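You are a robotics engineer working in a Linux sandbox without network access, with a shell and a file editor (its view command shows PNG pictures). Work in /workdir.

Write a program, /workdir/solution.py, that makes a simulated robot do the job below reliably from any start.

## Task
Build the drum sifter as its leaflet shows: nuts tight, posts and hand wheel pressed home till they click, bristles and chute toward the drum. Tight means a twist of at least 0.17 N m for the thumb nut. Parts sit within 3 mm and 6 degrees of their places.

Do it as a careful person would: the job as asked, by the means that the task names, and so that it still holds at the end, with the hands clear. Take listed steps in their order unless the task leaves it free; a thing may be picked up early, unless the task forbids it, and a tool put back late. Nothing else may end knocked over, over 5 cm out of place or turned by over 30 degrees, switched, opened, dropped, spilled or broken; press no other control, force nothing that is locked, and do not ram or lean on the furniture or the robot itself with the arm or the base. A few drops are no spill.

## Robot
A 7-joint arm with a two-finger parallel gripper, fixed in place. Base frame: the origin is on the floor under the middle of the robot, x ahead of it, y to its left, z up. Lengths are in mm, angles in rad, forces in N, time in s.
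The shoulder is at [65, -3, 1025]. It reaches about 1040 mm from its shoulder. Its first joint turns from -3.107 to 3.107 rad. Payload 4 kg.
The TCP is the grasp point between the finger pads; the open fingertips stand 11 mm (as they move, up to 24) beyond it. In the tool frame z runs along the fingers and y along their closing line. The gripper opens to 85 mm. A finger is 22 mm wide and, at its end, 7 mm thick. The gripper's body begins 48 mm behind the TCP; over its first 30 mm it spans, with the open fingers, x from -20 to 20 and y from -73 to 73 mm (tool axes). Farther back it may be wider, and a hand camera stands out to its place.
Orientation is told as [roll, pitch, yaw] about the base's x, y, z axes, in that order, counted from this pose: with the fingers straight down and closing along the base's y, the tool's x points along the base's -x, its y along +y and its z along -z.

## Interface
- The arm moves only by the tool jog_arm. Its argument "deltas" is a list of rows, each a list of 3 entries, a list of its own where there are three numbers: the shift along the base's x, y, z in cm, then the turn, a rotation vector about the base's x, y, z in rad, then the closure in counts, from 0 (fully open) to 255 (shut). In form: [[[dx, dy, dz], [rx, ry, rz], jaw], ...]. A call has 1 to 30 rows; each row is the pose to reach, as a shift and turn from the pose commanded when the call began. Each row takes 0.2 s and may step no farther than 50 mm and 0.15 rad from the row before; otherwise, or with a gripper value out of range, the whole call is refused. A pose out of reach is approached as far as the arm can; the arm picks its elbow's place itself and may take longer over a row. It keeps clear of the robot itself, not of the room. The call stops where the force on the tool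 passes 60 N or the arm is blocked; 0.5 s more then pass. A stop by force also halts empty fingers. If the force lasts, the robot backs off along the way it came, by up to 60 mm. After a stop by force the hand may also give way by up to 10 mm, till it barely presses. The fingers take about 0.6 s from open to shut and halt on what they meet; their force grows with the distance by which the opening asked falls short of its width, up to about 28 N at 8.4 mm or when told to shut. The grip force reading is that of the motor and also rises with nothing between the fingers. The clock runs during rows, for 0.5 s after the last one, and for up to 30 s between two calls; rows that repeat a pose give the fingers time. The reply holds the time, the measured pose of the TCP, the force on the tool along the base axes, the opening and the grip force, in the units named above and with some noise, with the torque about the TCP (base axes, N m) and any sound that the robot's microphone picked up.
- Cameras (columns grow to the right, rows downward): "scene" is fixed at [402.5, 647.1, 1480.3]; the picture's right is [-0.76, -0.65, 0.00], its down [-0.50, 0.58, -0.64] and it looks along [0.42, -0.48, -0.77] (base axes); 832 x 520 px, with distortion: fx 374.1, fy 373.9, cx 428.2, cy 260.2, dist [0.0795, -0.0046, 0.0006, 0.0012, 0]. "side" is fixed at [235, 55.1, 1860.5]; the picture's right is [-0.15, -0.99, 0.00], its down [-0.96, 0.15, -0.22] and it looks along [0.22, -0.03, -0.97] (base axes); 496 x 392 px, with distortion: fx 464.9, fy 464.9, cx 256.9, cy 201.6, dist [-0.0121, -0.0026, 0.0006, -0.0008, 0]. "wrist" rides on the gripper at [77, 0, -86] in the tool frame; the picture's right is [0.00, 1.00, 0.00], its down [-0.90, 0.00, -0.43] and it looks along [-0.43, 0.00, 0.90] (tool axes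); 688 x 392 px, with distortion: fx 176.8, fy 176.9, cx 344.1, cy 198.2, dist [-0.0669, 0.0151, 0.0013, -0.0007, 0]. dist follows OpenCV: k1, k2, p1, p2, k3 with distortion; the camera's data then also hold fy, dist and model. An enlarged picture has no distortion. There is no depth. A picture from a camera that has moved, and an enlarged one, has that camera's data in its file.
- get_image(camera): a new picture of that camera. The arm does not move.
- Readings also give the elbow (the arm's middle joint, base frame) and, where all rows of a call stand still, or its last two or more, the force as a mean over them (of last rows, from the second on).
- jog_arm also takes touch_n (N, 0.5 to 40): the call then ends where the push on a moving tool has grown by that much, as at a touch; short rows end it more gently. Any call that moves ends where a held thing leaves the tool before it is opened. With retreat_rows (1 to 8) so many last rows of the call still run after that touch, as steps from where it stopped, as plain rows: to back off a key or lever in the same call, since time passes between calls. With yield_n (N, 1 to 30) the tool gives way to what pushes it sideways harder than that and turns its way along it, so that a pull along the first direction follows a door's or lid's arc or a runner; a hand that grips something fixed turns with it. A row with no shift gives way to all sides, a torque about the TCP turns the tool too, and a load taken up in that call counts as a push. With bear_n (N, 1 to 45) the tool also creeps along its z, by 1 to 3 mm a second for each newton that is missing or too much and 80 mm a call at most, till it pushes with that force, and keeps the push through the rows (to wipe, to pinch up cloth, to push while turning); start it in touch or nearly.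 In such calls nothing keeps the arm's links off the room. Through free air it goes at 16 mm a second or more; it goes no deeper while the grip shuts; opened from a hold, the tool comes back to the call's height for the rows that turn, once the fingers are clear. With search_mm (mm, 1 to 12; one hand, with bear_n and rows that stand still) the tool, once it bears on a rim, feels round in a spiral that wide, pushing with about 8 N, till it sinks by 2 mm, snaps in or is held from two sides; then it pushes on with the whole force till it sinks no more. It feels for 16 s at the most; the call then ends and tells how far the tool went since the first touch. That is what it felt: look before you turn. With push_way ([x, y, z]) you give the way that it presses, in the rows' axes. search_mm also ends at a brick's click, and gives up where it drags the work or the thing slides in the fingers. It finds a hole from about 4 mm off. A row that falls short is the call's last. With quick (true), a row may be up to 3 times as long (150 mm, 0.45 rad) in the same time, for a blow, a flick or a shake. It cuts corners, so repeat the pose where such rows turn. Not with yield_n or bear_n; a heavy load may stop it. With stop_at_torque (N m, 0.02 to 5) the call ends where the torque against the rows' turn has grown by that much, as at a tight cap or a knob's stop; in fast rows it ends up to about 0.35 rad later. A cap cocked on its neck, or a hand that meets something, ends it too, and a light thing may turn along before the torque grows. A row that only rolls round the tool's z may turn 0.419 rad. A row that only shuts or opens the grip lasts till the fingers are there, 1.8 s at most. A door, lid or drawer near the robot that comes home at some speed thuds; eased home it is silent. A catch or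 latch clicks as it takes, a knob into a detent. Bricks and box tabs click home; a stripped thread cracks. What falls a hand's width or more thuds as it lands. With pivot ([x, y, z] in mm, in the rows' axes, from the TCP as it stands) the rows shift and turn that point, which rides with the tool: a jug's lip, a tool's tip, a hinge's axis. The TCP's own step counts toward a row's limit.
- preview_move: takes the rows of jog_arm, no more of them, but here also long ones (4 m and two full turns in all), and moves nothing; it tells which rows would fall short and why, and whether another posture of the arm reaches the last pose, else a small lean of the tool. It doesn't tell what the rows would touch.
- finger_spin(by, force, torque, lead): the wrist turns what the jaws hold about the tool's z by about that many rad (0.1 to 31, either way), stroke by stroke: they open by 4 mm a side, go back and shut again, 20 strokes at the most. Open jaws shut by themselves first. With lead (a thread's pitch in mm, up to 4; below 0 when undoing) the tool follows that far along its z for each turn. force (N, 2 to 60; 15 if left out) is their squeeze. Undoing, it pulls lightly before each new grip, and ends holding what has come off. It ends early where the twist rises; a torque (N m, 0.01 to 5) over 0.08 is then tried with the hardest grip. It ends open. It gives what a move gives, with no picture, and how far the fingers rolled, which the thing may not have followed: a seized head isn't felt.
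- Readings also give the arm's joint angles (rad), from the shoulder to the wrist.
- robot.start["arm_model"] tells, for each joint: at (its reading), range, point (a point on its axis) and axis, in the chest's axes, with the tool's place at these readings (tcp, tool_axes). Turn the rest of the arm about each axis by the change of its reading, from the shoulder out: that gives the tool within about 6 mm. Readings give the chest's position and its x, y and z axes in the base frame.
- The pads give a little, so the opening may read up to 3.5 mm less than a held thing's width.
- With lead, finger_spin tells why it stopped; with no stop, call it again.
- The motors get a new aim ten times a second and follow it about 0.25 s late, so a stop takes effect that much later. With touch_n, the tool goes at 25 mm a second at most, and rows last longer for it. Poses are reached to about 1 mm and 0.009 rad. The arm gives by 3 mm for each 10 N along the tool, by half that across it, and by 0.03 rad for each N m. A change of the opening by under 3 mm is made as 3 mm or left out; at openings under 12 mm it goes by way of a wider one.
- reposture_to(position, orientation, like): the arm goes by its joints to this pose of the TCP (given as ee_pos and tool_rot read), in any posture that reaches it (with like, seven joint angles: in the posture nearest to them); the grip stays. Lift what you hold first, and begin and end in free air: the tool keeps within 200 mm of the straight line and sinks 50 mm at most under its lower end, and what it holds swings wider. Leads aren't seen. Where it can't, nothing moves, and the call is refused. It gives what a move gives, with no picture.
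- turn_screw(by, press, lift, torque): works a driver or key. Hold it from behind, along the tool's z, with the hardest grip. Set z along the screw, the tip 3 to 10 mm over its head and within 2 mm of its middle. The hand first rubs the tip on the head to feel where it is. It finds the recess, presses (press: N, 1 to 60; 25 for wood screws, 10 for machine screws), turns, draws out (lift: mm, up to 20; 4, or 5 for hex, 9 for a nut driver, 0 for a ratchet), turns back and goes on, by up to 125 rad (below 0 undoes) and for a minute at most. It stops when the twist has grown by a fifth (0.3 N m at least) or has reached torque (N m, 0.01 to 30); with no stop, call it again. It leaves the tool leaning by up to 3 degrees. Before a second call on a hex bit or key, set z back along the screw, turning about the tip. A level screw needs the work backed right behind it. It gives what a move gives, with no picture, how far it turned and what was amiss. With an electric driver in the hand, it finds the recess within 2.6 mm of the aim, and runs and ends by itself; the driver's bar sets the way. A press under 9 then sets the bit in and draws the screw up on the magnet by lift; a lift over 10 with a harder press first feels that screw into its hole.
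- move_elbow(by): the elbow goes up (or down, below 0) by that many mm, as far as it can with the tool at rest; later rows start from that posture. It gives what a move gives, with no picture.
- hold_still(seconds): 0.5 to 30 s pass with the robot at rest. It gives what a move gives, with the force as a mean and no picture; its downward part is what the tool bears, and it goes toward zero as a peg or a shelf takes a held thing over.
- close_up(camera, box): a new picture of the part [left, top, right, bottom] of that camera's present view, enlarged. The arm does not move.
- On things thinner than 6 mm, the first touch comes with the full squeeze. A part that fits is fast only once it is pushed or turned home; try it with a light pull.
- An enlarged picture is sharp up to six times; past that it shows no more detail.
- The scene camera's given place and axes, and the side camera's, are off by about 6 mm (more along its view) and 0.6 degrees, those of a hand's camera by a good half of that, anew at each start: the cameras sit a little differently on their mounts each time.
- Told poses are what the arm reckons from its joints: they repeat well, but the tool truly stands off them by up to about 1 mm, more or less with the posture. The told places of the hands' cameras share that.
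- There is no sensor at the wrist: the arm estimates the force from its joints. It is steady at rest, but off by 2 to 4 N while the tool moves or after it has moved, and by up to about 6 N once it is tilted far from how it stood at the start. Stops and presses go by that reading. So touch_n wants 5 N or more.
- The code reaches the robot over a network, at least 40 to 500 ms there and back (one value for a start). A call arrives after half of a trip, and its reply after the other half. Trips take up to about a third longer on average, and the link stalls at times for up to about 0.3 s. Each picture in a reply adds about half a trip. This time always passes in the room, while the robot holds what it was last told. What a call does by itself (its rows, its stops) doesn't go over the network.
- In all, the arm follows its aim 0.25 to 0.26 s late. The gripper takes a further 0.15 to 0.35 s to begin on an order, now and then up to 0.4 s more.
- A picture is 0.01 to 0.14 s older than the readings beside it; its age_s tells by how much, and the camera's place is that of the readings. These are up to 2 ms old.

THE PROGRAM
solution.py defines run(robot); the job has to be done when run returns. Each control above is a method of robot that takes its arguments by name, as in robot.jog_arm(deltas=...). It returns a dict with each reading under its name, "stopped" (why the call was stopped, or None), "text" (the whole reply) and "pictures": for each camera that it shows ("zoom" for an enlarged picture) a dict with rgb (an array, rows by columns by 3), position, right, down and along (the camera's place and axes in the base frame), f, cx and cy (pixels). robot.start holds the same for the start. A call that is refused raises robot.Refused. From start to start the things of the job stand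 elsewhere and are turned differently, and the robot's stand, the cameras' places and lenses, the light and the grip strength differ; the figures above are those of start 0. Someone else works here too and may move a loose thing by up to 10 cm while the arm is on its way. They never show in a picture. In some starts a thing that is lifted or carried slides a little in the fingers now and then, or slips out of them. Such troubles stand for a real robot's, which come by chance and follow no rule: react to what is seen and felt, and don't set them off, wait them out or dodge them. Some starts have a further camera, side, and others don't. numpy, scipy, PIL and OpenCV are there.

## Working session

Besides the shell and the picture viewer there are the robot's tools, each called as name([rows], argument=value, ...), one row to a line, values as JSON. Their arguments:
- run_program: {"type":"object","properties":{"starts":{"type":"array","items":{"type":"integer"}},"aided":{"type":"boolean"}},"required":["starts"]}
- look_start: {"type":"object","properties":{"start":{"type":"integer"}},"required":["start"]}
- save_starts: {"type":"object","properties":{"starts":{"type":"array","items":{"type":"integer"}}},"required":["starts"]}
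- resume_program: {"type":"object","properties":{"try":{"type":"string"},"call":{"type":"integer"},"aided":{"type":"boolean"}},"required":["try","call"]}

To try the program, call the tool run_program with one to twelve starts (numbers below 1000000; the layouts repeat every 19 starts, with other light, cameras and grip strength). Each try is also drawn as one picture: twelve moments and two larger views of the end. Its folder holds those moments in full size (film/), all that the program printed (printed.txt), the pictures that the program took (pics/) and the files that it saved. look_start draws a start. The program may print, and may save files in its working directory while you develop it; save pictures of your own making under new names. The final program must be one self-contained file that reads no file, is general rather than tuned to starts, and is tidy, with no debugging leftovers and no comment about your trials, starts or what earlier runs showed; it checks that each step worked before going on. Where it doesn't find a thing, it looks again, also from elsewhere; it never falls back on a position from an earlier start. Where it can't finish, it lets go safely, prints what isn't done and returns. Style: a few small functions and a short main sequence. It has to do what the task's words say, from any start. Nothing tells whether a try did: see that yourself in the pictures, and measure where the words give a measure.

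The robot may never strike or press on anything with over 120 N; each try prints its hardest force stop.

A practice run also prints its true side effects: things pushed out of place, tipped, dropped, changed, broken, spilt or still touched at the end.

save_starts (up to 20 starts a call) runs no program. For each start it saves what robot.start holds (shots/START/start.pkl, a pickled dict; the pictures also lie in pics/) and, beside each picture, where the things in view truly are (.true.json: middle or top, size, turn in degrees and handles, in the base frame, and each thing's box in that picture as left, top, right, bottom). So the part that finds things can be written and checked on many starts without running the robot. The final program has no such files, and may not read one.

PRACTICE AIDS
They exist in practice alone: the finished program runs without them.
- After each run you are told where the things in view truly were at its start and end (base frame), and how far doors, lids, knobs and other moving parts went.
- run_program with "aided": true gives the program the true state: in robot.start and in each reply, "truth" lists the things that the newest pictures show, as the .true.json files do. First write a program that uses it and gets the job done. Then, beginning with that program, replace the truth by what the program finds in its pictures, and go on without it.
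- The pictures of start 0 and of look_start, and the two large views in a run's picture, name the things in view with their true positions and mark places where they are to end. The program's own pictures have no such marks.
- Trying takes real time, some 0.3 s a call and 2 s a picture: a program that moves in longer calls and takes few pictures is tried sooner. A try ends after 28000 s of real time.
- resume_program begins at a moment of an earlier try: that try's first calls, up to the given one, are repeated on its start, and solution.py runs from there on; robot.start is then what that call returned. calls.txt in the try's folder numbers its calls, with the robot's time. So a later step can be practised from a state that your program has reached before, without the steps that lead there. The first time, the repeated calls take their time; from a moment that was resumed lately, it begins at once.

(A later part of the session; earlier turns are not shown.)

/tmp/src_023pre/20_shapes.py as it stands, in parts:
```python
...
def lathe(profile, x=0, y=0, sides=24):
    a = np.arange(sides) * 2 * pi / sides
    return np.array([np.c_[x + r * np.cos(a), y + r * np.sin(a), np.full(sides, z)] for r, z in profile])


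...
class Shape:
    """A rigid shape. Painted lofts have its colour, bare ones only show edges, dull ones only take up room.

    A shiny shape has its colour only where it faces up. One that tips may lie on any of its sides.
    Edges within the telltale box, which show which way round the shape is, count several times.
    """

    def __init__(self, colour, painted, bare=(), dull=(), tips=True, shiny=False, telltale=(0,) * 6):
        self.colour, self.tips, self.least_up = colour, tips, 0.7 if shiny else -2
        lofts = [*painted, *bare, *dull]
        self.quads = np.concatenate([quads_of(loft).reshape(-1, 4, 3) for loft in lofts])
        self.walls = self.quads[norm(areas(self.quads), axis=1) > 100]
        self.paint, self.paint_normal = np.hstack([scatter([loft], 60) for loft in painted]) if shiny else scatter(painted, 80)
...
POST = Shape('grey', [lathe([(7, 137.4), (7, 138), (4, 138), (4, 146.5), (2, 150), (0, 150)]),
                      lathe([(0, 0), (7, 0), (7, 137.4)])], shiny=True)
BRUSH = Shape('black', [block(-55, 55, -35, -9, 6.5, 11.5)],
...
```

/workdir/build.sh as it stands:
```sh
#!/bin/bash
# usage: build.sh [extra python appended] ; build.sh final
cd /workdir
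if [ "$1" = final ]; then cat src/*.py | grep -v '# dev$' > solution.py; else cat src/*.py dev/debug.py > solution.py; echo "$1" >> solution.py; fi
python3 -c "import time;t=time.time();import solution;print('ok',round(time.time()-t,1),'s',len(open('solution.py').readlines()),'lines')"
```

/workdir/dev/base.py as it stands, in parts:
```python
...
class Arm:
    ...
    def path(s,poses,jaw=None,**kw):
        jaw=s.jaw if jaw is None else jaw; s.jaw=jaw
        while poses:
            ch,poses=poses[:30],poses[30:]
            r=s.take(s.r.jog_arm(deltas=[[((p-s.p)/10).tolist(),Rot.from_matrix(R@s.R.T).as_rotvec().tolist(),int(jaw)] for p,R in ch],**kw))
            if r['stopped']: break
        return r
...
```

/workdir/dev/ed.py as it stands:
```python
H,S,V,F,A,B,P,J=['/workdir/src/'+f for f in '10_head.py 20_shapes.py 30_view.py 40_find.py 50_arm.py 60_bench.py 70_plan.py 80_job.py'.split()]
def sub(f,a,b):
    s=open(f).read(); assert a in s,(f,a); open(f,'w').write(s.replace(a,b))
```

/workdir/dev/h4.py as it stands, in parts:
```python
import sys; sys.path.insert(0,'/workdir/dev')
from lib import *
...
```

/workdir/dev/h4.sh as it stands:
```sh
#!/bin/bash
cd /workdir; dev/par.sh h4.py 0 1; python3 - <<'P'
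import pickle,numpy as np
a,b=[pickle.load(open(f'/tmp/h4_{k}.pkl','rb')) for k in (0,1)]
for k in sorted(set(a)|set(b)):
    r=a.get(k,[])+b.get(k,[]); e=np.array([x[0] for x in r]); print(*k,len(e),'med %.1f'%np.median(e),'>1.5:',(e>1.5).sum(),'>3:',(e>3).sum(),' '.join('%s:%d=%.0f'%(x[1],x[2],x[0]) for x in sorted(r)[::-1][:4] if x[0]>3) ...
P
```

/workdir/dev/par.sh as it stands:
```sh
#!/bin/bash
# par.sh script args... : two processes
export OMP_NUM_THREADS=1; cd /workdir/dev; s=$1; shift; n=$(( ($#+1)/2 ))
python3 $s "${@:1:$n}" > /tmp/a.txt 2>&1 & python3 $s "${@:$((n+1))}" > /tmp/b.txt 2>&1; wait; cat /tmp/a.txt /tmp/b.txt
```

```bash
cd /workdir && python3 - <<'E'
import sys; sys.path.insert(0,'/workdir/dev')
from ed import *
sub(S,"lathe([(0, 0), (7, 0), (7, 137.4)])], shiny=True)","lathe([(0, 0), (7, 0), (7, 137.4)])], shiny=True, telltale=(-8, 8, -8, 8, 136, 151))")
sub(S,"Edges within the telltale box, which show which way round the shape is, count several times.","Edges within the telltale box, which tell more about the pose than the others do, count several times.")
E
V=1 N=post dev/h4.sh; cat dev/su.py | head -30
```

```text
022_start21 132 post e10 [ 0.63 -1.28  0.  ] truth 0.31 c0 0.33 0.53(3 7 -0.06) 0.53(3 7 -0.06) 0.52(3 7 -0.06)
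022_start21 132 post e10 [  2.16 -11.77  -0.06] truth 0.31 c0 0.35 0.53(4 6 -0.07) 0.53(4 6 -0.07) 0.53(4 6 -0.07)
022_start23 127 post e3 [ 2.27 -4.58 -0.01] truth 0.52 c0 0.52 0.52(1 -2 -0.02) 0.55(0 -1 -0.03) 0.55(-0 -1 -0.04)
022_start27 113 post e4 [  2.05 -11.85   0.06] truth 0.57 c0 0.26 0.55(2 -0 0.03) 0.55(2 -0 0.03) 0.47(4 -0 0.08)
022_start23 125 post e4 [ 4.32 -3.82 -0.07] truth 0.48 c0 0.47 0.47(1 -3 -0.04) 0.51(-0 -1 -0.03) 0.50(0 -1 -0.03)
022_start37 134 post e4 [ -3.58 -10.82   0.03] truth 0.52 c0 0.21 0.52(1 0 0.03) 0.52(1 0 0.03) 0.52(0 0 0.00)
post 0 27 med 0.6 >1.5: 1 >3: 1 022_21:132=10
post 1 27 med 1.1 >1.5: 11 >3: 5 022_21:132=10 022_27:113=4 022_23:125=4 022_37:134=4
from lib import *
import lib
# rerun find_parts on saved surveys
def run1(r):
    S=survey(r); s=int(r.split('start')[1]); TR=truth_of(s); t0=time.time()
    P=[t for t in TR if t['name']=='metal post']; a,b_=sorted([np.array(t['centre']) for t in P],key=lambda c:-c[1]); TR+=[dict(name='metal post',centre=b_+(b_-a)*k,tilt=0) for k in (1,2)]
    b=Bench(None); b.base.pose,b.leaflet.pose,b.mount,b.wood,b.table=S['base'],S['leaflet'],S['mount'],S['wood'],S['base'][2,3]
    b.parts=[Part(k,p) for k in KIT for p in k.places]; sc={}
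    lib.log_found=lambda th,found,views,reach: sc.__setitem__(th,found[0][1])
    order=sorted(b.parts,key=lambda part:-part.shape.radius*(part.shape is not POST))
    b.find_parts(S['pictures'],order); line=r[4:]
    for p in b.parts:
        if p.pose is None: line+=' none'; continue
        t=min([t for t in TR if NAMES[t['name']] is p.shape],key=lambda t:norm(p.middle-t['centre'])); e=norm(p.middle-t['centre'])
        tilt=np.degrees(np.arccos((p.pose@p.kind.twins)[:,2,2].max().clip(-1,1))) if p.shape is not DRUM else 90
        line+=' %s%d'%(p.kind.name[0],100*sc[p])+('!%d'%e if e>10 else '')+('^%d'%tilt if abs(tilt-t['tilt'])>15 else '')
    print(line,'t%d'%(time.time()-t0),flush=True); return b
if __name__=='__main__':
    for r in sys.argv[1:]: run1(r)
```

```bash
cd /workdir && ./build.sh ''
```

```text
ok 1.5 s 1390 lines
```

run_program(starts=[39,40,41,42,49,52])

```text
start 39: the program ran to its end; ended at 212 s after 183 calls; force stops 0; side effects: none; picture: runs/023_start39/film.png
truly, at the start (base frame, mm): long catch pan middle [359.0, 275.0, 755.0], turned -90.0 degrees; short catch pan middle [371.0, 136.0, 755.0], turned -178.0 degrees; drum stand middle [555.0, 555.0, 799.0], turned -90.0 degrees; axle keeper middle [642.0, 657.0, 746.0], turned -109.0 degrees; drum stand middle [555.0, 505.0, 799.0], turned -90.0 degrees; axle keeper middle [534.0, 647.0, 746.0], turned 139.0 degrees; mesh drum middle [356.0, -77.0, 802.0], turned 180.0 degrees; drum brush middle [457.0, -55.0, 756.0], turned 92.0 degrees; feed hopper middle [330.0, 437.0, 787.0], turned 8.0 degrees; thumb nut middle [396.0, 384.0, 750.0], turned 157.0 degrees; thumb nut middle [423.0, 457.0, 756.0], turned 36.0 degrees; thumb nut middle [737.0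, 504.0, 747.0], turned -140.0 degrees; thumb nut middle [486.0, 442.0, 756.0], turned -122.0 degrees; hand wheel middle [715.0, -75.0, 752.0], turned 180.0 degrees; metal post middle [608.0, -5.0, 824.0], turned -90.0 degrees; metal post middle [608.0, -55.0, 824.0], turned -90.0 degrees
truly, at the end (base frame, mm): long catch pan middle [359.0, 275.0, 755.0], turned -90.0 degrees; short catch pan middle [371.0, 136.0, 755.0], turned -178.0 degrees; drum stand middle [555.0, 555.0, 799.0], turned -90.0 degrees; axle keeper middle [642.0, 657.0, 746.0], turned -109.0 degrees; drum stand middle [555.0, 505.0, 799.0], turned -90.0 degrees; axle keeper middle [534.0, 647.0, 746.0], turned 139.0 degrees; mesh drum middle [356.0, -77.0, 802.0], turned 180.0 degrees; drum brush middle [457.0, -55.0, 756.0], turned 92.0 degrees; feed hopper middle [330.0, 437.0, 787.0], turned 8.0 degrees; thumb nut middle [396.0, 384.0, 750.0], turned 157.0 degrees; thumb nut middle [423.0, 457.0, 756.0], turned 36.0 degrees; thumb nut middle [737.0, 504.0, 747.0], turned -140.0 degrees; thumb nut middle [486.0, 442.0, 756.0], turned -122.0 degrees; hand wheel middle [715.0, -75.0, 752.0], turned 180.0 degrees; metal post middle [608.0, -5.0, 824.0], turned -90.0 degrees; metal post middle [608.0, -55.0, 824.0], turned -90.0 degrees
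Not done: the long pan and all after it.
robot s 212 real 546

start 40: the program ran to its end; ended at 812 s after 406 calls; force stops 0; side effects: none; picture: runs/023_start40/film.png
truly, at the start (base frame, mm): long catch pan middle [173.0, 364.0, 755.0], turned -148.0 degrees; short catch pan middle [298.0, 292.0, 755.0], turned -39.0 degrees; drum stand middle [141.0, 714.0, 799.0], turned -45.0 degrees; axle keeper middle [224.0, 809.0, 746.0], turned -109.0 degrees; drum stand middle [177.0, 679.0, 799.0], turned -45.0 degrees; axle keeper middle [327.0, 766.0, 746.0], turned 85.0 degrees; mesh drum middle [436.0, 102.0, 802.0], turned -144.0 degrees; drum brush middle [626.0, 161.0, 758.0], turned 163.0 degrees; feed hopper middle [67.0, 480.0, 787.0], turned 44.0 degrees; thumb nut middle [26.0, 725.0, 747.0], turned 150.0 degrees; thumb nut middle [119.0, 562.0, 756.0], turned 111.0 degrees; thumb nut middle [-30.0, 583.0, 747.0], turned 3.0 degrees; thumb nut middle [204.0, 252.0, 747.0], turned 165.0 degrees; hand wheel middle [738.0, 388.0, 752.0], turned 168.0 degrees; metal post middle [552.0, 338.0, 824.0], turned -43.0 degrees; metal post middle [589.0, 304.0, 824.0], turned -43.0 degrees
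truly, at the end (base frame, mm): long catch pan middle [349.0, 464.0, 773.0], turned 135.0 degrees; short catch pan middle [424.0, 389.0, 773.0], turned -45.0 degrees; drum stand middle [459.0, 354.0, 808.0], turned -45.0 degrees; axle keeper middle [224.0, 809.0, 746.0], turned -109.0 degrees; drum stand middle [289.0, 523.0, 808.0], turned -45.0 degrees; axle keeper middle [172.0, 363.0, 749.0], turned -7.0 degrees; mesh drum middle [382.0, 431.0, 852.0], turned -135.0 degrees; drum brush middle [626.0, 161.0, 758.0], turned 162.0 degrees; feed hopper middle [67.0, 480.0, 787.0], turned 44.0 degrees; thumb nut middle [26.0, 725.0, 747.0], turned 150.0 degrees; thumb nut middle [119.0, 562.0, 756.0], turned 111.0 degrees; thumb nut middle [-30.0, 583.0, 747.0], turned 3.0 degrees; thumb nut middle [204.0, 252.0, 747.0], turned 165.0 degrees; hand wheel middle [738.0, 388.0, 752.0], turned 168.0 degrees; metal post middle [552.0, 338.0, 824.0], turned -43.0 degrees; metal post middle [589.0, 304.0, 824.0], turned -43.0 degrees
Not done: the keeper and all after it.
robot s 812 real 910

start 41: the program ran to its end; ended at 240 s after 183 calls; force stops 0; side effects: none; picture: runs/023_start41/film.png
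truly, at the start (base frame, mm): long catch pan middle [384.0, 230.0, 755.0], turned 128.0 degrees; short catch pan middle [392.0, 93.0, 755.0], turned -97.0 degrees; drum stand middle [605.0, 505.0, 799.0], turned -90.0 degrees; axle keeper middle [420.0, 579.0, 746.0], turned 1.0 degrees; drum stand middle [605.0, 455.0, 799.0], turned -90.0 degrees; axle keeper middle [606.0, 384.0, 755.0], turned -157.0 degrees; mesh drum middle [376.0, -145.0, 802.0], turned 180.0 degrees; drum brush middle [559.0, -103.0, 758.0], turned -88.0 degrees; feed hopper middle [397.0, 402.0, 787.0], turned -2.0 degrees; thumb nut middle [784.0, 458.0, 747.0], turned 146.0 degrees; thumb nut middle [725.0, 418.0, 747.0], turned 113.0 degrees; thumb nut middle [534.0, 449.0, 756.0], turned 81.0 degrees; thumb nut middle [328.0, 399.0, 747.0], turned 114.0 degrees; hand wheel middle [747.0, -289.0, 752.0], turned 38.0 degrees; metal post middle [663.0, -48.0, 824.0], turned -88.0 degrees; metal post middle [665.0, -98.0, 824.0], turned -88.0 degrees
truly, at the end (base frame, mm): long catch pan middle [384.0, 230.0, 755.0], turned 128.0 degrees; short catch pan middle [392.0, 93.0, 755.0], turned -97.0 degrees; drum stand middle [605.0, 505.0, 799.0], turned -90.0 degrees; axle keeper middle [420.0, 579.0, 746.0], turned 1.0 degrees; drum stand middle [605.0, 455.0, 799.0], turned -90.0 degrees; axle keeper middle [606.0, 384.0, 755.0], turned -157.0 degrees; mesh drum middle [376.0, -145.0, 802.0], turned 180.0 degrees; drum brush middle [559.0, -103.0, 758.0], turned -88.0 degrees; feed hopper middle [397.0, 402.0, 787.0], turned -2.0 degrees; thumb nut middle [784.0, 458.0, 747.0], turned 146.0 degrees; thumb nut middle [725.0, 418.0, 747.0], turned 113.0 degrees; thumb nut middle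 [534.0, 449.0, 756.0], turned 81.0 degrees; thumb nut middle [328.0, 399.0, 747.0], turned 114.0 degrees; hand wheel middle [747.0, -289.0, 752.0], turned 38.0 degrees; metal post middle [663.0, -48.0, 824.0], turned -88.0 degrees; metal post middle [665.0, -98.0, 824.0], turned -88.0 degrees
Not done: the long pan and all after it.
robot s 240 real 559

start 42: the program ran to its end; ended at 2089 s after 726 calls; force stops 0; side effects: none; picture: runs/023_start42/film.png
truly, at the start (base frame, mm): long catch pan middle [404.0, 204.0, 755.0], turned -89.0 degrees; short catch pan middle [389.0, 82.0, 755.0], turned -89.0 degrees; drum stand middle [606.0, 488.0, 799.0], turned -93.0 degrees; axle keeper middle [710.0, 462.0, 746.0], turned -157.0 degrees; drum stand middle [604.0, 439.0, 799.0], turned -93.0 degrees; axle keeper middle [487.0, 380.0, 755.0], turned 171.0 degrees; mesh drum middle [375.0, -143.0, 802.0], turned -179.0 degrees; drum brush middle [552.0, -101.0, 758.0], turned -90.0 degrees; feed hopper middle [375.0, 431.0, 787.0], turned 14.0 degrees; thumb nut middle [457.0, 532.0, 751.0], turned 28.0 degrees; thumb nut middle [549.0, 394.0, 756.0], turned -128.0 degrees; thumb nut middle [526.0, 452.0, 756.0], turned -27.0 degrees; thumb nut middle [625.0, 552.0, 747.0], turned -124.0 degrees; hand wheel middle [820.0, -162.0, 752.0], turned 172.0 degrees; metal post middle [658.0, -49.0, 824.0], turned -90.0 degrees; metal post middle [658.0, -99.0, 824.0], turned -90.0 degrees
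truly, at the end (base frame, mm): long catch pan middle [575.0, 180.0, 773.0], turned -90.0 degrees; short catch pan middle [574.0, 74.0, 773.0], turned 90.0 degrees; drum stand middle [575.0, 264.0, 808.0], turned -90.0 degrees; axle keeper middle [575.0, 264.0, 864.0], turned 90.0 degrees; drum stand middle [575.0, 24.0, 808.0], turned -90.0 degrees; axle keeper middle [573.0, 25.0, 864.0], turned 90.0 degrees; mesh drum middle [575.0, 133.0, 852.0], turned 180.0 degrees; drum brush middle [629.0, 145.0, 905.0], turned -90.0 degrees; feed hopper middle [576.0, 252.0, 907.0], turned -90.0 degrees; thumb nut middle [601.0, 24.0, 877.0], turned -136.0 degrees; thumb nut middle [549.0, 265.0, 877.0], turned -164.0 degrees; thumb nut middle [603.0, 264.0, 877.0], turned -33.0 degrees; thumb nut middle [547.0, 25.0, 877.0], turned 88.0 degrees; hand wheel middle [574.0, -9.0, 852.0], turned 0.0 degrees; metal post middle [642.0, 84.0, 833.0], turned 16.0 degrees; metal post middle [516.0, 265.0, 833.0], turned -46.0 degrees
robot s 2089 real 2161

start 49: the program ran to its end; ended at 1878 s after 601 calls; force stops 0; side effects: none; picture: runs/023_start49/film.png
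truly, at the start (base frame, mm): long catch pan middle [387.0, 159.0, 755.0], turned 3.0 degrees; short catch pan middle [402.0, -3.0, 755.0], turned -80.0 degrees; drum stand middle [605.0, 405.0, 799.0], turned -90.0 degrees; axle keeper middle [562.0, 512.0, 746.0], turned -70.0 degrees; drum stand middle [605.0, 355.0, 799.0], turned -90.0 degrees; axle keeper middle [756.0, 380.0, 746.0], turned 114.0 degrees; mesh drum middle [390.0, -231.0, 802.0], turned 172.0 degrees; drum brush middle [544.0, -202.0, 758.0], turned -90.0 degrees; feed hopper middle [387.0, 305.0, 787.0], turned 0.0 degrees; thumb nut middle [384.0, 449.0, 747.0], turned 159.0 degrees; thumb nut middle [448.0, 322.0, 747.0], turned 114.0 degrees; thumb nut middle [320.0, 277.0, 747.0], turned -35.0 degrees; thumb nut middle [477.0, 444.0, 751.0], turned 7.0 degrees; hand wheel middle [760.0, -363.0, 752.0], turned -48.0 degrees; metal post middle [650.0, -152.0, 824.0], turned -90.0 degrees; metal post middle [650.0, -202.0, 824.0], turned -90.0 degrees
truly, at the end (base frame, mm): long catch pan middle [576.0, 80.0, 773.0], turned -90.0 degrees; short catch pan middle [575.0, -25.0, 773.0], turned 90.0 degrees; drum stand middle [576.0, 166.0, 808.0], turned -90.0 degrees; axle keeper middle [575.0, -75.0, 864.0], turned -90.0 degrees; drum stand middle [575.0, -75.0, 808.0], turned -90.0 degrees; axle keeper middle [575.0, 166.0, 864.0], turned 90.0 degrees; mesh drum middle [575.0, 35.0, 852.0], turned 179.0 degrees; drum brush middle [629.0, 46.0, 905.0], turned -90.0 degrees; feed hopper middle [575.0, 152.0, 907.0], turned -90.0 degrees; thumb nut middle [547.0, -75.0, 877.0], turned 63.0 degrees; thumb nut middle [548.0, 165.0, 877.0], turned 110.0 degrees; thumb nut middle [602.0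, 165.0, 877.0], turned -54.0 degrees; thumb nut middle [601.0, -75.0, 877.0], turned -101.0 degrees; hand wheel middle [574.0, -108.0, 852.0], turned -1.0 degrees; metal post middle [643.0, -15.0, 833.0], turned -16.0 degrees; metal post middle [635.0, 165.0, 833.0], turned 26.0 degrees
robot s 1878 real 2117

start 52: the program ran to its end; ended at 1812 s after 652 calls; force stops 0; side effects: none; picture: runs/023_start52/film.png
truly, at the start (base frame, mm): long catch pan middle [402.0, 251.0, 755.0], turned 8.0 degrees; short catch pan middle [379.0, 135.0, 755.0], turned -103.0 degrees; drum stand middle [589.0, 521.0, 799.0], turned -87.0 degrees; axle keeper middle [532.0, 593.0, 746.0], turned 121.0 degrees; drum stand middle [592.0, 471.0, 799.0], turned -87.0 degrees; axle keeper middle [688.0, 365.0, 746.0], turned -176.0 degrees; mesh drum middle [383.0, -118.0, 802.0], turned -171.0 degrees; drum brush middle [556.0, -134.0, 758.0], turned -95.0 degrees; feed hopper middle [408.0, 567.0, 761.0], turned -168.0 degrees; thumb nut middle [532.0, 422.0, 756.0], turned -84.0 degrees; thumb nut middle [771.0, 423.0, 747.0], turned 100.0 degrees; thumb nut middle [695.0, 191.0, 747.0], turned 73.0 degrees; thumb nut middle [478.0, 423.0, 756.0], turned -22.0 degrees; hand wheel middle [528.0, -252.0, 761.0], turned 25.0 degrees; metal post middle [666.0, -93.0, 824.0], turned -95.0 degrees; metal post middle [662.0, -143.0, 824.0], turned -95.0 degrees
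truly, at the end (base frame, mm): long catch pan middle [573.0, 180.0, 773.0], turned 89.0 degrees; short catch pan middle [572.0, 75.0, 773.0], turned 89.0 degrees; drum stand middle [572.0, 24.0, 808.0], turned -91.0 degrees; axle keeper middle [572.0, 24.0, 864.0], turned 89.0 degrees; drum stand middle [576.0, 265.0, 808.0], turned -91.0 degrees; axle keeper middle [576.0, 265.0, 864.0], turned 90.0 degrees; mesh drum middle [574.0, 134.0, 852.0], turned 179.0 degrees; drum brush middle [628.0, 144.0, 905.0], turned -91.0 degrees; feed hopper middle [576.0, 251.0, 907.0], turned -91.0 degrees; thumb nut middle [599.0, 24.0, 877.0], turned -144.0 degrees; thumb nut middle [602.0, 264.0, 877.0], turned -129.0 degrees; thumb nut middle [545.0, 25.0, 877.0], turned 107.0 degrees; thumb nut middle [548.0, 265.0, 877.0], turned -98.0 degrees; hand wheel middle [572.0, -8.0, 852.0], turned -1.0 degrees; metal post middle [635.0, 264.0, 833.0], turned -139.0 degrees; metal post middle [641.0, 83.0, 833.0], turned 10.0 degrees
robot s 1812 real 2036
```

```bash
cd /workdir; ./sm.sh 023_start{39,40,41,42,49,52} | cut -c1-1500; for s in 39 41; do grep -v "^ *[0-9]*   \." runs/023_start$s/log.txt | cut -c1-150 | head -32; done
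```

```text
== 023_start39   212 real 546 cpu 200 MB 613 | Not done: the long pan and all after it. robot s 212 real 546 
 oor@82 oor@84 oor@86 oor@88 oor@94 stand0.24 | 94 long: oor@127 oor@129 @ oor@134 oor@136 oor@138 @ oor@143 oor@145 oor@147 @ oor@151 oor@154 oor@156 @ oor@160 oor@162 oor@164 @ oor@169 oor@171 oor@173 @ oor@177 oor@179 oor@181 @ oor@185 oor@187 oor@189 @ oor@194 oor@196 oor@198 @ oor@202 oor@204 oor@206 @ oor@211 oor@212
== 023_start40   812 real 910 cpu 174 MB 540 | Not done: the keeper and all after it. robot s 812 real 910 
 | 114 long: @ s1 [0.8 -0.6 0.00] | 194 short: @ s0 [0.7 -0.1 0.00] | 240 stand: @ H s110 feel s-0 [0.8 -0.3 0.00] | 308 stand: @ s111 feel s1 [0.4 -0.0 0.00] | 367 drum: @ H s2 [1.5 0.5 0.01] | 414 keeper: @ p86 p82 H g1000 PARK s3 @ thud LOST wide0.58 @ p1030 p220 g168 PARK s4 @ p1020 p187 g160 PARK s3 @ p1020 p185 g161 PARK s3 @ p1020 p184 g161 PARK s3 @ p1020 p185 g161 PARK s2 @ p1020 p185 g161 PARK s2 @ p1030 p185 g162 PARK s2 @ p1020 p183 g161 PARK s3
== 023_start41   240 real 559 cpu 200 MB 624 | Not done: the long pan and all after it. robot s 240 real 559 
 oor@95 oor@97 oor@100 oor@102 oor@105 oor@108 drum0.27 | 108 long: oor@141 oor@144 @ oor@150 oor@152 oor@154 @ oor@159 oor@162 oor@164 @ oor@169 oor@172 oor@174 @ oor@179 oor@182 oor@184 @ oor@189 oor@191 oor@194 @ oor@199 oor@201 oor@203 @ oor@209 oor@211 oor@214 @ oor@218 oor@221 oor@224 @ oor@229 oor@231 oor@234 @ oor@238 oor@240
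== 023_start42  2089 real 2161 cpu 203 MB 571 | robot s 2089 real 2161 
 | 115 long: @ s1 [0.4 -0.2 0.00] | 190 short: @ wide0.65 @ s1 [0.8 -0.0 0.01] | 287 stand: @ s7 feel s-0 [1.2 0.2 0.00] | 364 stand: @ s-0 [0.9 0.5 0.00] | 421 drum: @ @ H H s-4 [1.0 1.1 0.00] | 512 keeper: @ s1 [0.5 0.4 0.00] | 560 keeper: @ p71 PARK s3 @ s0 [0.7 0.4 0.00] | 648 nut: @ s6 r16 r16 r7! | 869 nut: @ s5 r16 r16 r7! | 1091 nut: @ p60 PARK s4 @ s7 r14 r16 r8! | 1347 nut: @ p3040 p91 H PARK s4 @ LOST @ p1020 p40 PARK s4 @ H s6 r14 r16 r8! | 1673 wheel: @ s11 snap feel s-0 | 1715 post: @ s1 snap | 1764 post: @ s2 snap | 1809 post: @ H s2 snap | 1857 post: @ s3 snap | 1904 brush: @ trk trk s-1 [0.3 0.8 0.00] | 1953 hopper: @ H LOST wide0.70 @ p35 trk trk H g28 trk s1 [0.1 1.1 0.00]
== 023_start49  1878 real 2117 cpu 180 MB 594 | robot s 1878 real 2117 
 | 115 long: @ H s4 feel s2 [0.9 0.4 0.01] | 212 short: @ s-0 [0.7 0.2 0.01] | 261 stand: @ s1 [1.1 0.1 0.01] | 320 stand: @ s0 [0.4 0.2 0.00] | 374 drum: @ H s4 feel s2 [2.9 0.7 0.01] | 447 keeper: @ s12 feel s1 [1.1 0.4 0.01] | 497 keeper: @ s3 feel s1 [0.9 0.1 0.00] | 563 nut: @ H H s6 r16 r16 r6! | 800 nut: low0.30 wide0.76 @ H s6 r16 r16 r7! | 1049 nut: @ H trk s7 r17 r16 r6! | 1271 nut: @ p3040 p91 H PARK s3 @ H s6 r16 r16 r6! | 1538 wheel: @ H s16 snap feel s-2 | 1583 post: @ s1 snap | 1632 post: @ H s18 feel snap s2 | 1692 post: @ s2 snap | 1736 post: @ s2 snap | 1780 brush: @ trk trk s1 [0.2 0.4 0.00] | 1823 hopper: @ s2 [0.7 0.8 0.00]
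== 023_start52  1812 real 2036 cpu 187 MB 589 | robot s 1812 real 2036 
 | 100 long: @ H s-3 [1.8 -0.7 0.00] | 170 short: @ H s-2 [1.5 -0.6 0.00] | 226 stand: @ s110 feel s3 feel s-0 [3.4 -0.6 0.02] H s124 feel s0 [1.1 -0.1 0.01] | 355 stand: @ H s124 feel s-0 [1.0 -0.8 0.00] | 409 drum: @ H s3 feel s2 [2.2 0.5 0.01] | 470 keeper: @ s2 [1.3 -0.0 0.00] | 512 keeper: @ s0 [1.1 0.4 0.00] | 552 nut: @ s6 r16 r16 r7! | 768 nut: @ p1010 PARK s3 @ s6 r14 r16 r9! | 1028 nut: @ H s5 r16 r16 r6! | 1234 nut: @ s6 r16 r16 r7! | 1456 wheel: @ s18 snap feel s-0 | 1499 post: @ s2 snap | 1541 post: @ trk s2 snap | 1583 post: @ s2 snap | 1627 post: @ s1 snap | 1669 brush: @ LOST @ trk trk s-0 [0.6 -0.2 0.00] | 1731 hopper: @ trk trk s0 [1.6 -0.4 0.09] s1 [1.3 0.9 0.00]
   52 coarse <0.3 -0.7 2.5 | 0.002 -0.005 0.004> <526.1 197.1 739.2 | -0.000 -0.000 -1.568>
   94 fine <2.4 -0.8 1.8 | 0.003 -0.006 0.006> <524.2 195.2 740.0 | -0.000 -0.000 -1.570>
   94 support 0.62
   94 found base pads [0.32] <483.3 106.6 980.6 | -1.685 2.159 0.346> moved  pics [0]
   94 found drum None [0.5] <354.8 -205.9 804.8 | -0.068 0.058 1.558> moved  pics []
   94 found long pan None [0.54] <360.1 275.7 738.6 | 0.000 0.000 -1.571> moved  pics []
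   94 found brush None [0.63] <447.4 -53.8 741.0 | -0.190 -0.310 1.596> moved  pics []
   94 found hopper None [0.63] <331.5 439.7 784.0 | 0.000 -0.000 0.142> moved  pics []
   94 found stand None [0.63] <554.5 505.3 749.6 | -0.000 0.000 -1.554> moved  pics []
   94 found stand None [0.24] <544.0 563.2 843.0 | -0.416 -2.939 0.410> moved  pics []
   94 found short pan None [0.62] <369.7 135.9 742.5 | -0.000 -0.000 -3.102> moved  pics []
   94 found keeper None [0.61] <306.0 -86.3 788.4 | 0.002 1.571 -0.002> moved  pics []
   94 found keeper None [0.5] <319.2 -28.2 783.8 | -1.615 -1.006 1.417> moved  pics []
   94 found wheel None [0.62] <319.0 -78.7 778.9 | 1.805 0.360 2.153> moved  pics []
   94 found nut None [0.65] <423.4 457.5 748.1 | -0.000 0.000 -2.570> moved  pics []
   94 found nut None [0.63] <486.3 442.3 748.4 | -0.000 0.000 -2.476> moved  pics []
   94 found nut None [0.5] <398.5 392.3 751.4 | 1.545 -0.332 -0.332> moved  pics []
   94 found nut None [0.58] <737.7 504.4 738.4 | -0.000 0.000 -2.507> moved  pics []
   94 found post None [0.6] <608.8 -155.1 748.1 | 0.000 -0.000 -0.698> moved  pics []
   94 found post None [0.53] <607.6 -104.9 749.3 | 0.000 -0.000 -0.619> moved  pics []
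   94 found post None [0.4] <328.9 -106.0 737.5 | -0.613 -0.536 -1.293> moved  pics []
   94 found post None [0.37] <473.0 -119.5 753.9 | 0.028 -1.571 0.028> moved  pics []
   94 ==== PART long pan <-36.0 0.0 18.0 | 0.000 0.000 0.000>
   94 real 452 cpu 180 MB 613
  129 found long pan 119 [0.56, 0.6] <358.7 275.0 740.1 | 0.000 0.000 -1.571> moved [-1.4, -0.7, 1.6] pics [1, 2]
  129 offset long pan 171 -17.9 0.000244
  129 plan 12.8 skew 0 w 3 gc 0 lean [7.6, 7.6] q [[0.4, 0.3, 0.2, 2.2], [0.2, 0.7, 0.1, 1.7]]
  138 found long pan 119 [0.56, 0.6] <358.7 275.6 739.4 | 0.000 0.000 -1.568> moved [-0.0, 0.6, -0.7] pics [3, 4]
  138 offset long pan 171 -18.6 0.00211
  138 plan 14 skew 0 w 3 gc 0 lean [7.6, 7.6] q [[0.4, 0.3, 0.2, 2.2], [0.2, 0.7, 0.1, 1.7]]
  147 found long pan 119 [0.59, 0.63] <358.8 275.7 739.3 | 0.000 0.000 -1.569> moved [0.1, 0.1, -0.1] pics [5, 6]
  147 offset long pan 171 -18.8 0.00139
   63 coarse <-0.5 1.8 2.5 | -0.010 -0.003 0.012> <577.7 139.7 743.2 | -0.000 -0.000 -1.577>
  108 fine <-0.5 1.5 1.5 | -0.010 -0.004 0.013> <577.1 138.3 745.4 | -0.000 -0.000 -1.580>
  108 support 0.678
  108 found base pads [0.13] <320.3 16.3 1042.2 | -2.205 1.902 -0.303> moved  pics [0]
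  108 found drum None [0.27] <320.4 -287.8 843.8 | -1.590 0.182 0.900> moved  pics []
  108 found long pan None [0.57] <387.9 224.6 745.4 | 0.000 -0.000 2.235> moved  pics []
  108 found brush None [0.69] <538.1 -107.7 736.5 | -0.395 -0.427 1.570> moved  pics []
  108 found hopper None [0.69] <403.1 397.0 790.6 | 0.000 0.000 -0.050> moved  pics []
  108 found stand None [0.7] <612.7 451.8 751.3 | 0.000 0.000 -1.587> moved  pics []
  108 found stand None [0.38] <571.7 484.0 764.9 | -0.542 0.193 -0.427> moved  pics []
  108 found short pan None [0.66] <394.3 88.2 745.1 | 0.000 -0.000 1.440> moved  pics []
  108 found keeper None [0.54] <405.3 542.3 776.8 | -0.630 0.782 -1.266> moved  pics []
  108 found keeper None [0.71] <604.0 368.8 783.0 | 2.677 0.060 -1.010> moved  pics []
  108 found wheel None [0.66] <737.6 -293.4 751.2 | 0.000 -0.000 2.476> moved  pics []
  108 found nut None [0.73] <332.4 393.0 746.4 | -0.000 0.000 -2.453> moved  pics []
  108 found nut None [0.69] <538.5 441.6 754.9 | -0.000 0.000 -2.481> moved  pics []
  108 found nut None [0.73] <789.2 450.4 743.7 | -0.000 0.000 -2.654> moved  pics []
  108 found nut None [0.74] <730.4 410.7 743.8 | -0.000 0.000 -2.770> moved  pics []
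  108 found post None [0.69] <671.5 -205.6 752.3 | 0.000 0.000 -0.515> moved  pics []
  108 found post None [0.64] <670.0 -155.4 752.3 | 0.000 0.000 -0.720> moved  pics []
  108 found post None [0.45] <666.2 -104.8 753.6 | -0.000 -0.000 2.897> moved  pics []
  108 found post None [0.46] <401.5 -117.5 859.5 | 1.430 -2.349 1.223> moved  pics []
  108 ==== PART long pan <-36.0 0.0 18.0 | 0.000 0.000 0.000>
  108 real 459 cpu 181 MB 624
  144 found long pan 119 [0.7, 0.75] <388.3 225.4 745.4 | 0.000 -0.000 2.234> moved [0.4, 0.8, -0.0] pics [1, 2]
  144 offset long pan 196 -18 0.672
  144 plan 12.8 skew 0 w 3 gc 0 lean [7.6, 7.6] q [[-0.0, 0.8, 1.5, 1.7], [-0.1, 0.6, -1.1, 1.8]]
  154 found long pan 119 [0.67, 0.72] <388.2 225.9 745.1 | -0.000 -0.000 2.234> moved [-0.1, 0.5, -0.3] pics [3, 4]
  154 offset long pan 196 -18.3 0.673
  154 plan 13.1 skew 0 w 3 gc 0 lean [7.6, 7.6] q [[-0.0, 0.8, 1.5, 1.7], [-0.1, 0.6, -1.1, 1.8]]
  164 found long pan 119 [0.52, 0.75] <388.3 225.9 744.8 | 0.000 -0.000 2.234> moved [0.2, 0.0, -0.3] pics [5, 6]
  164 offset long pan 196 -18.6 0.673
```

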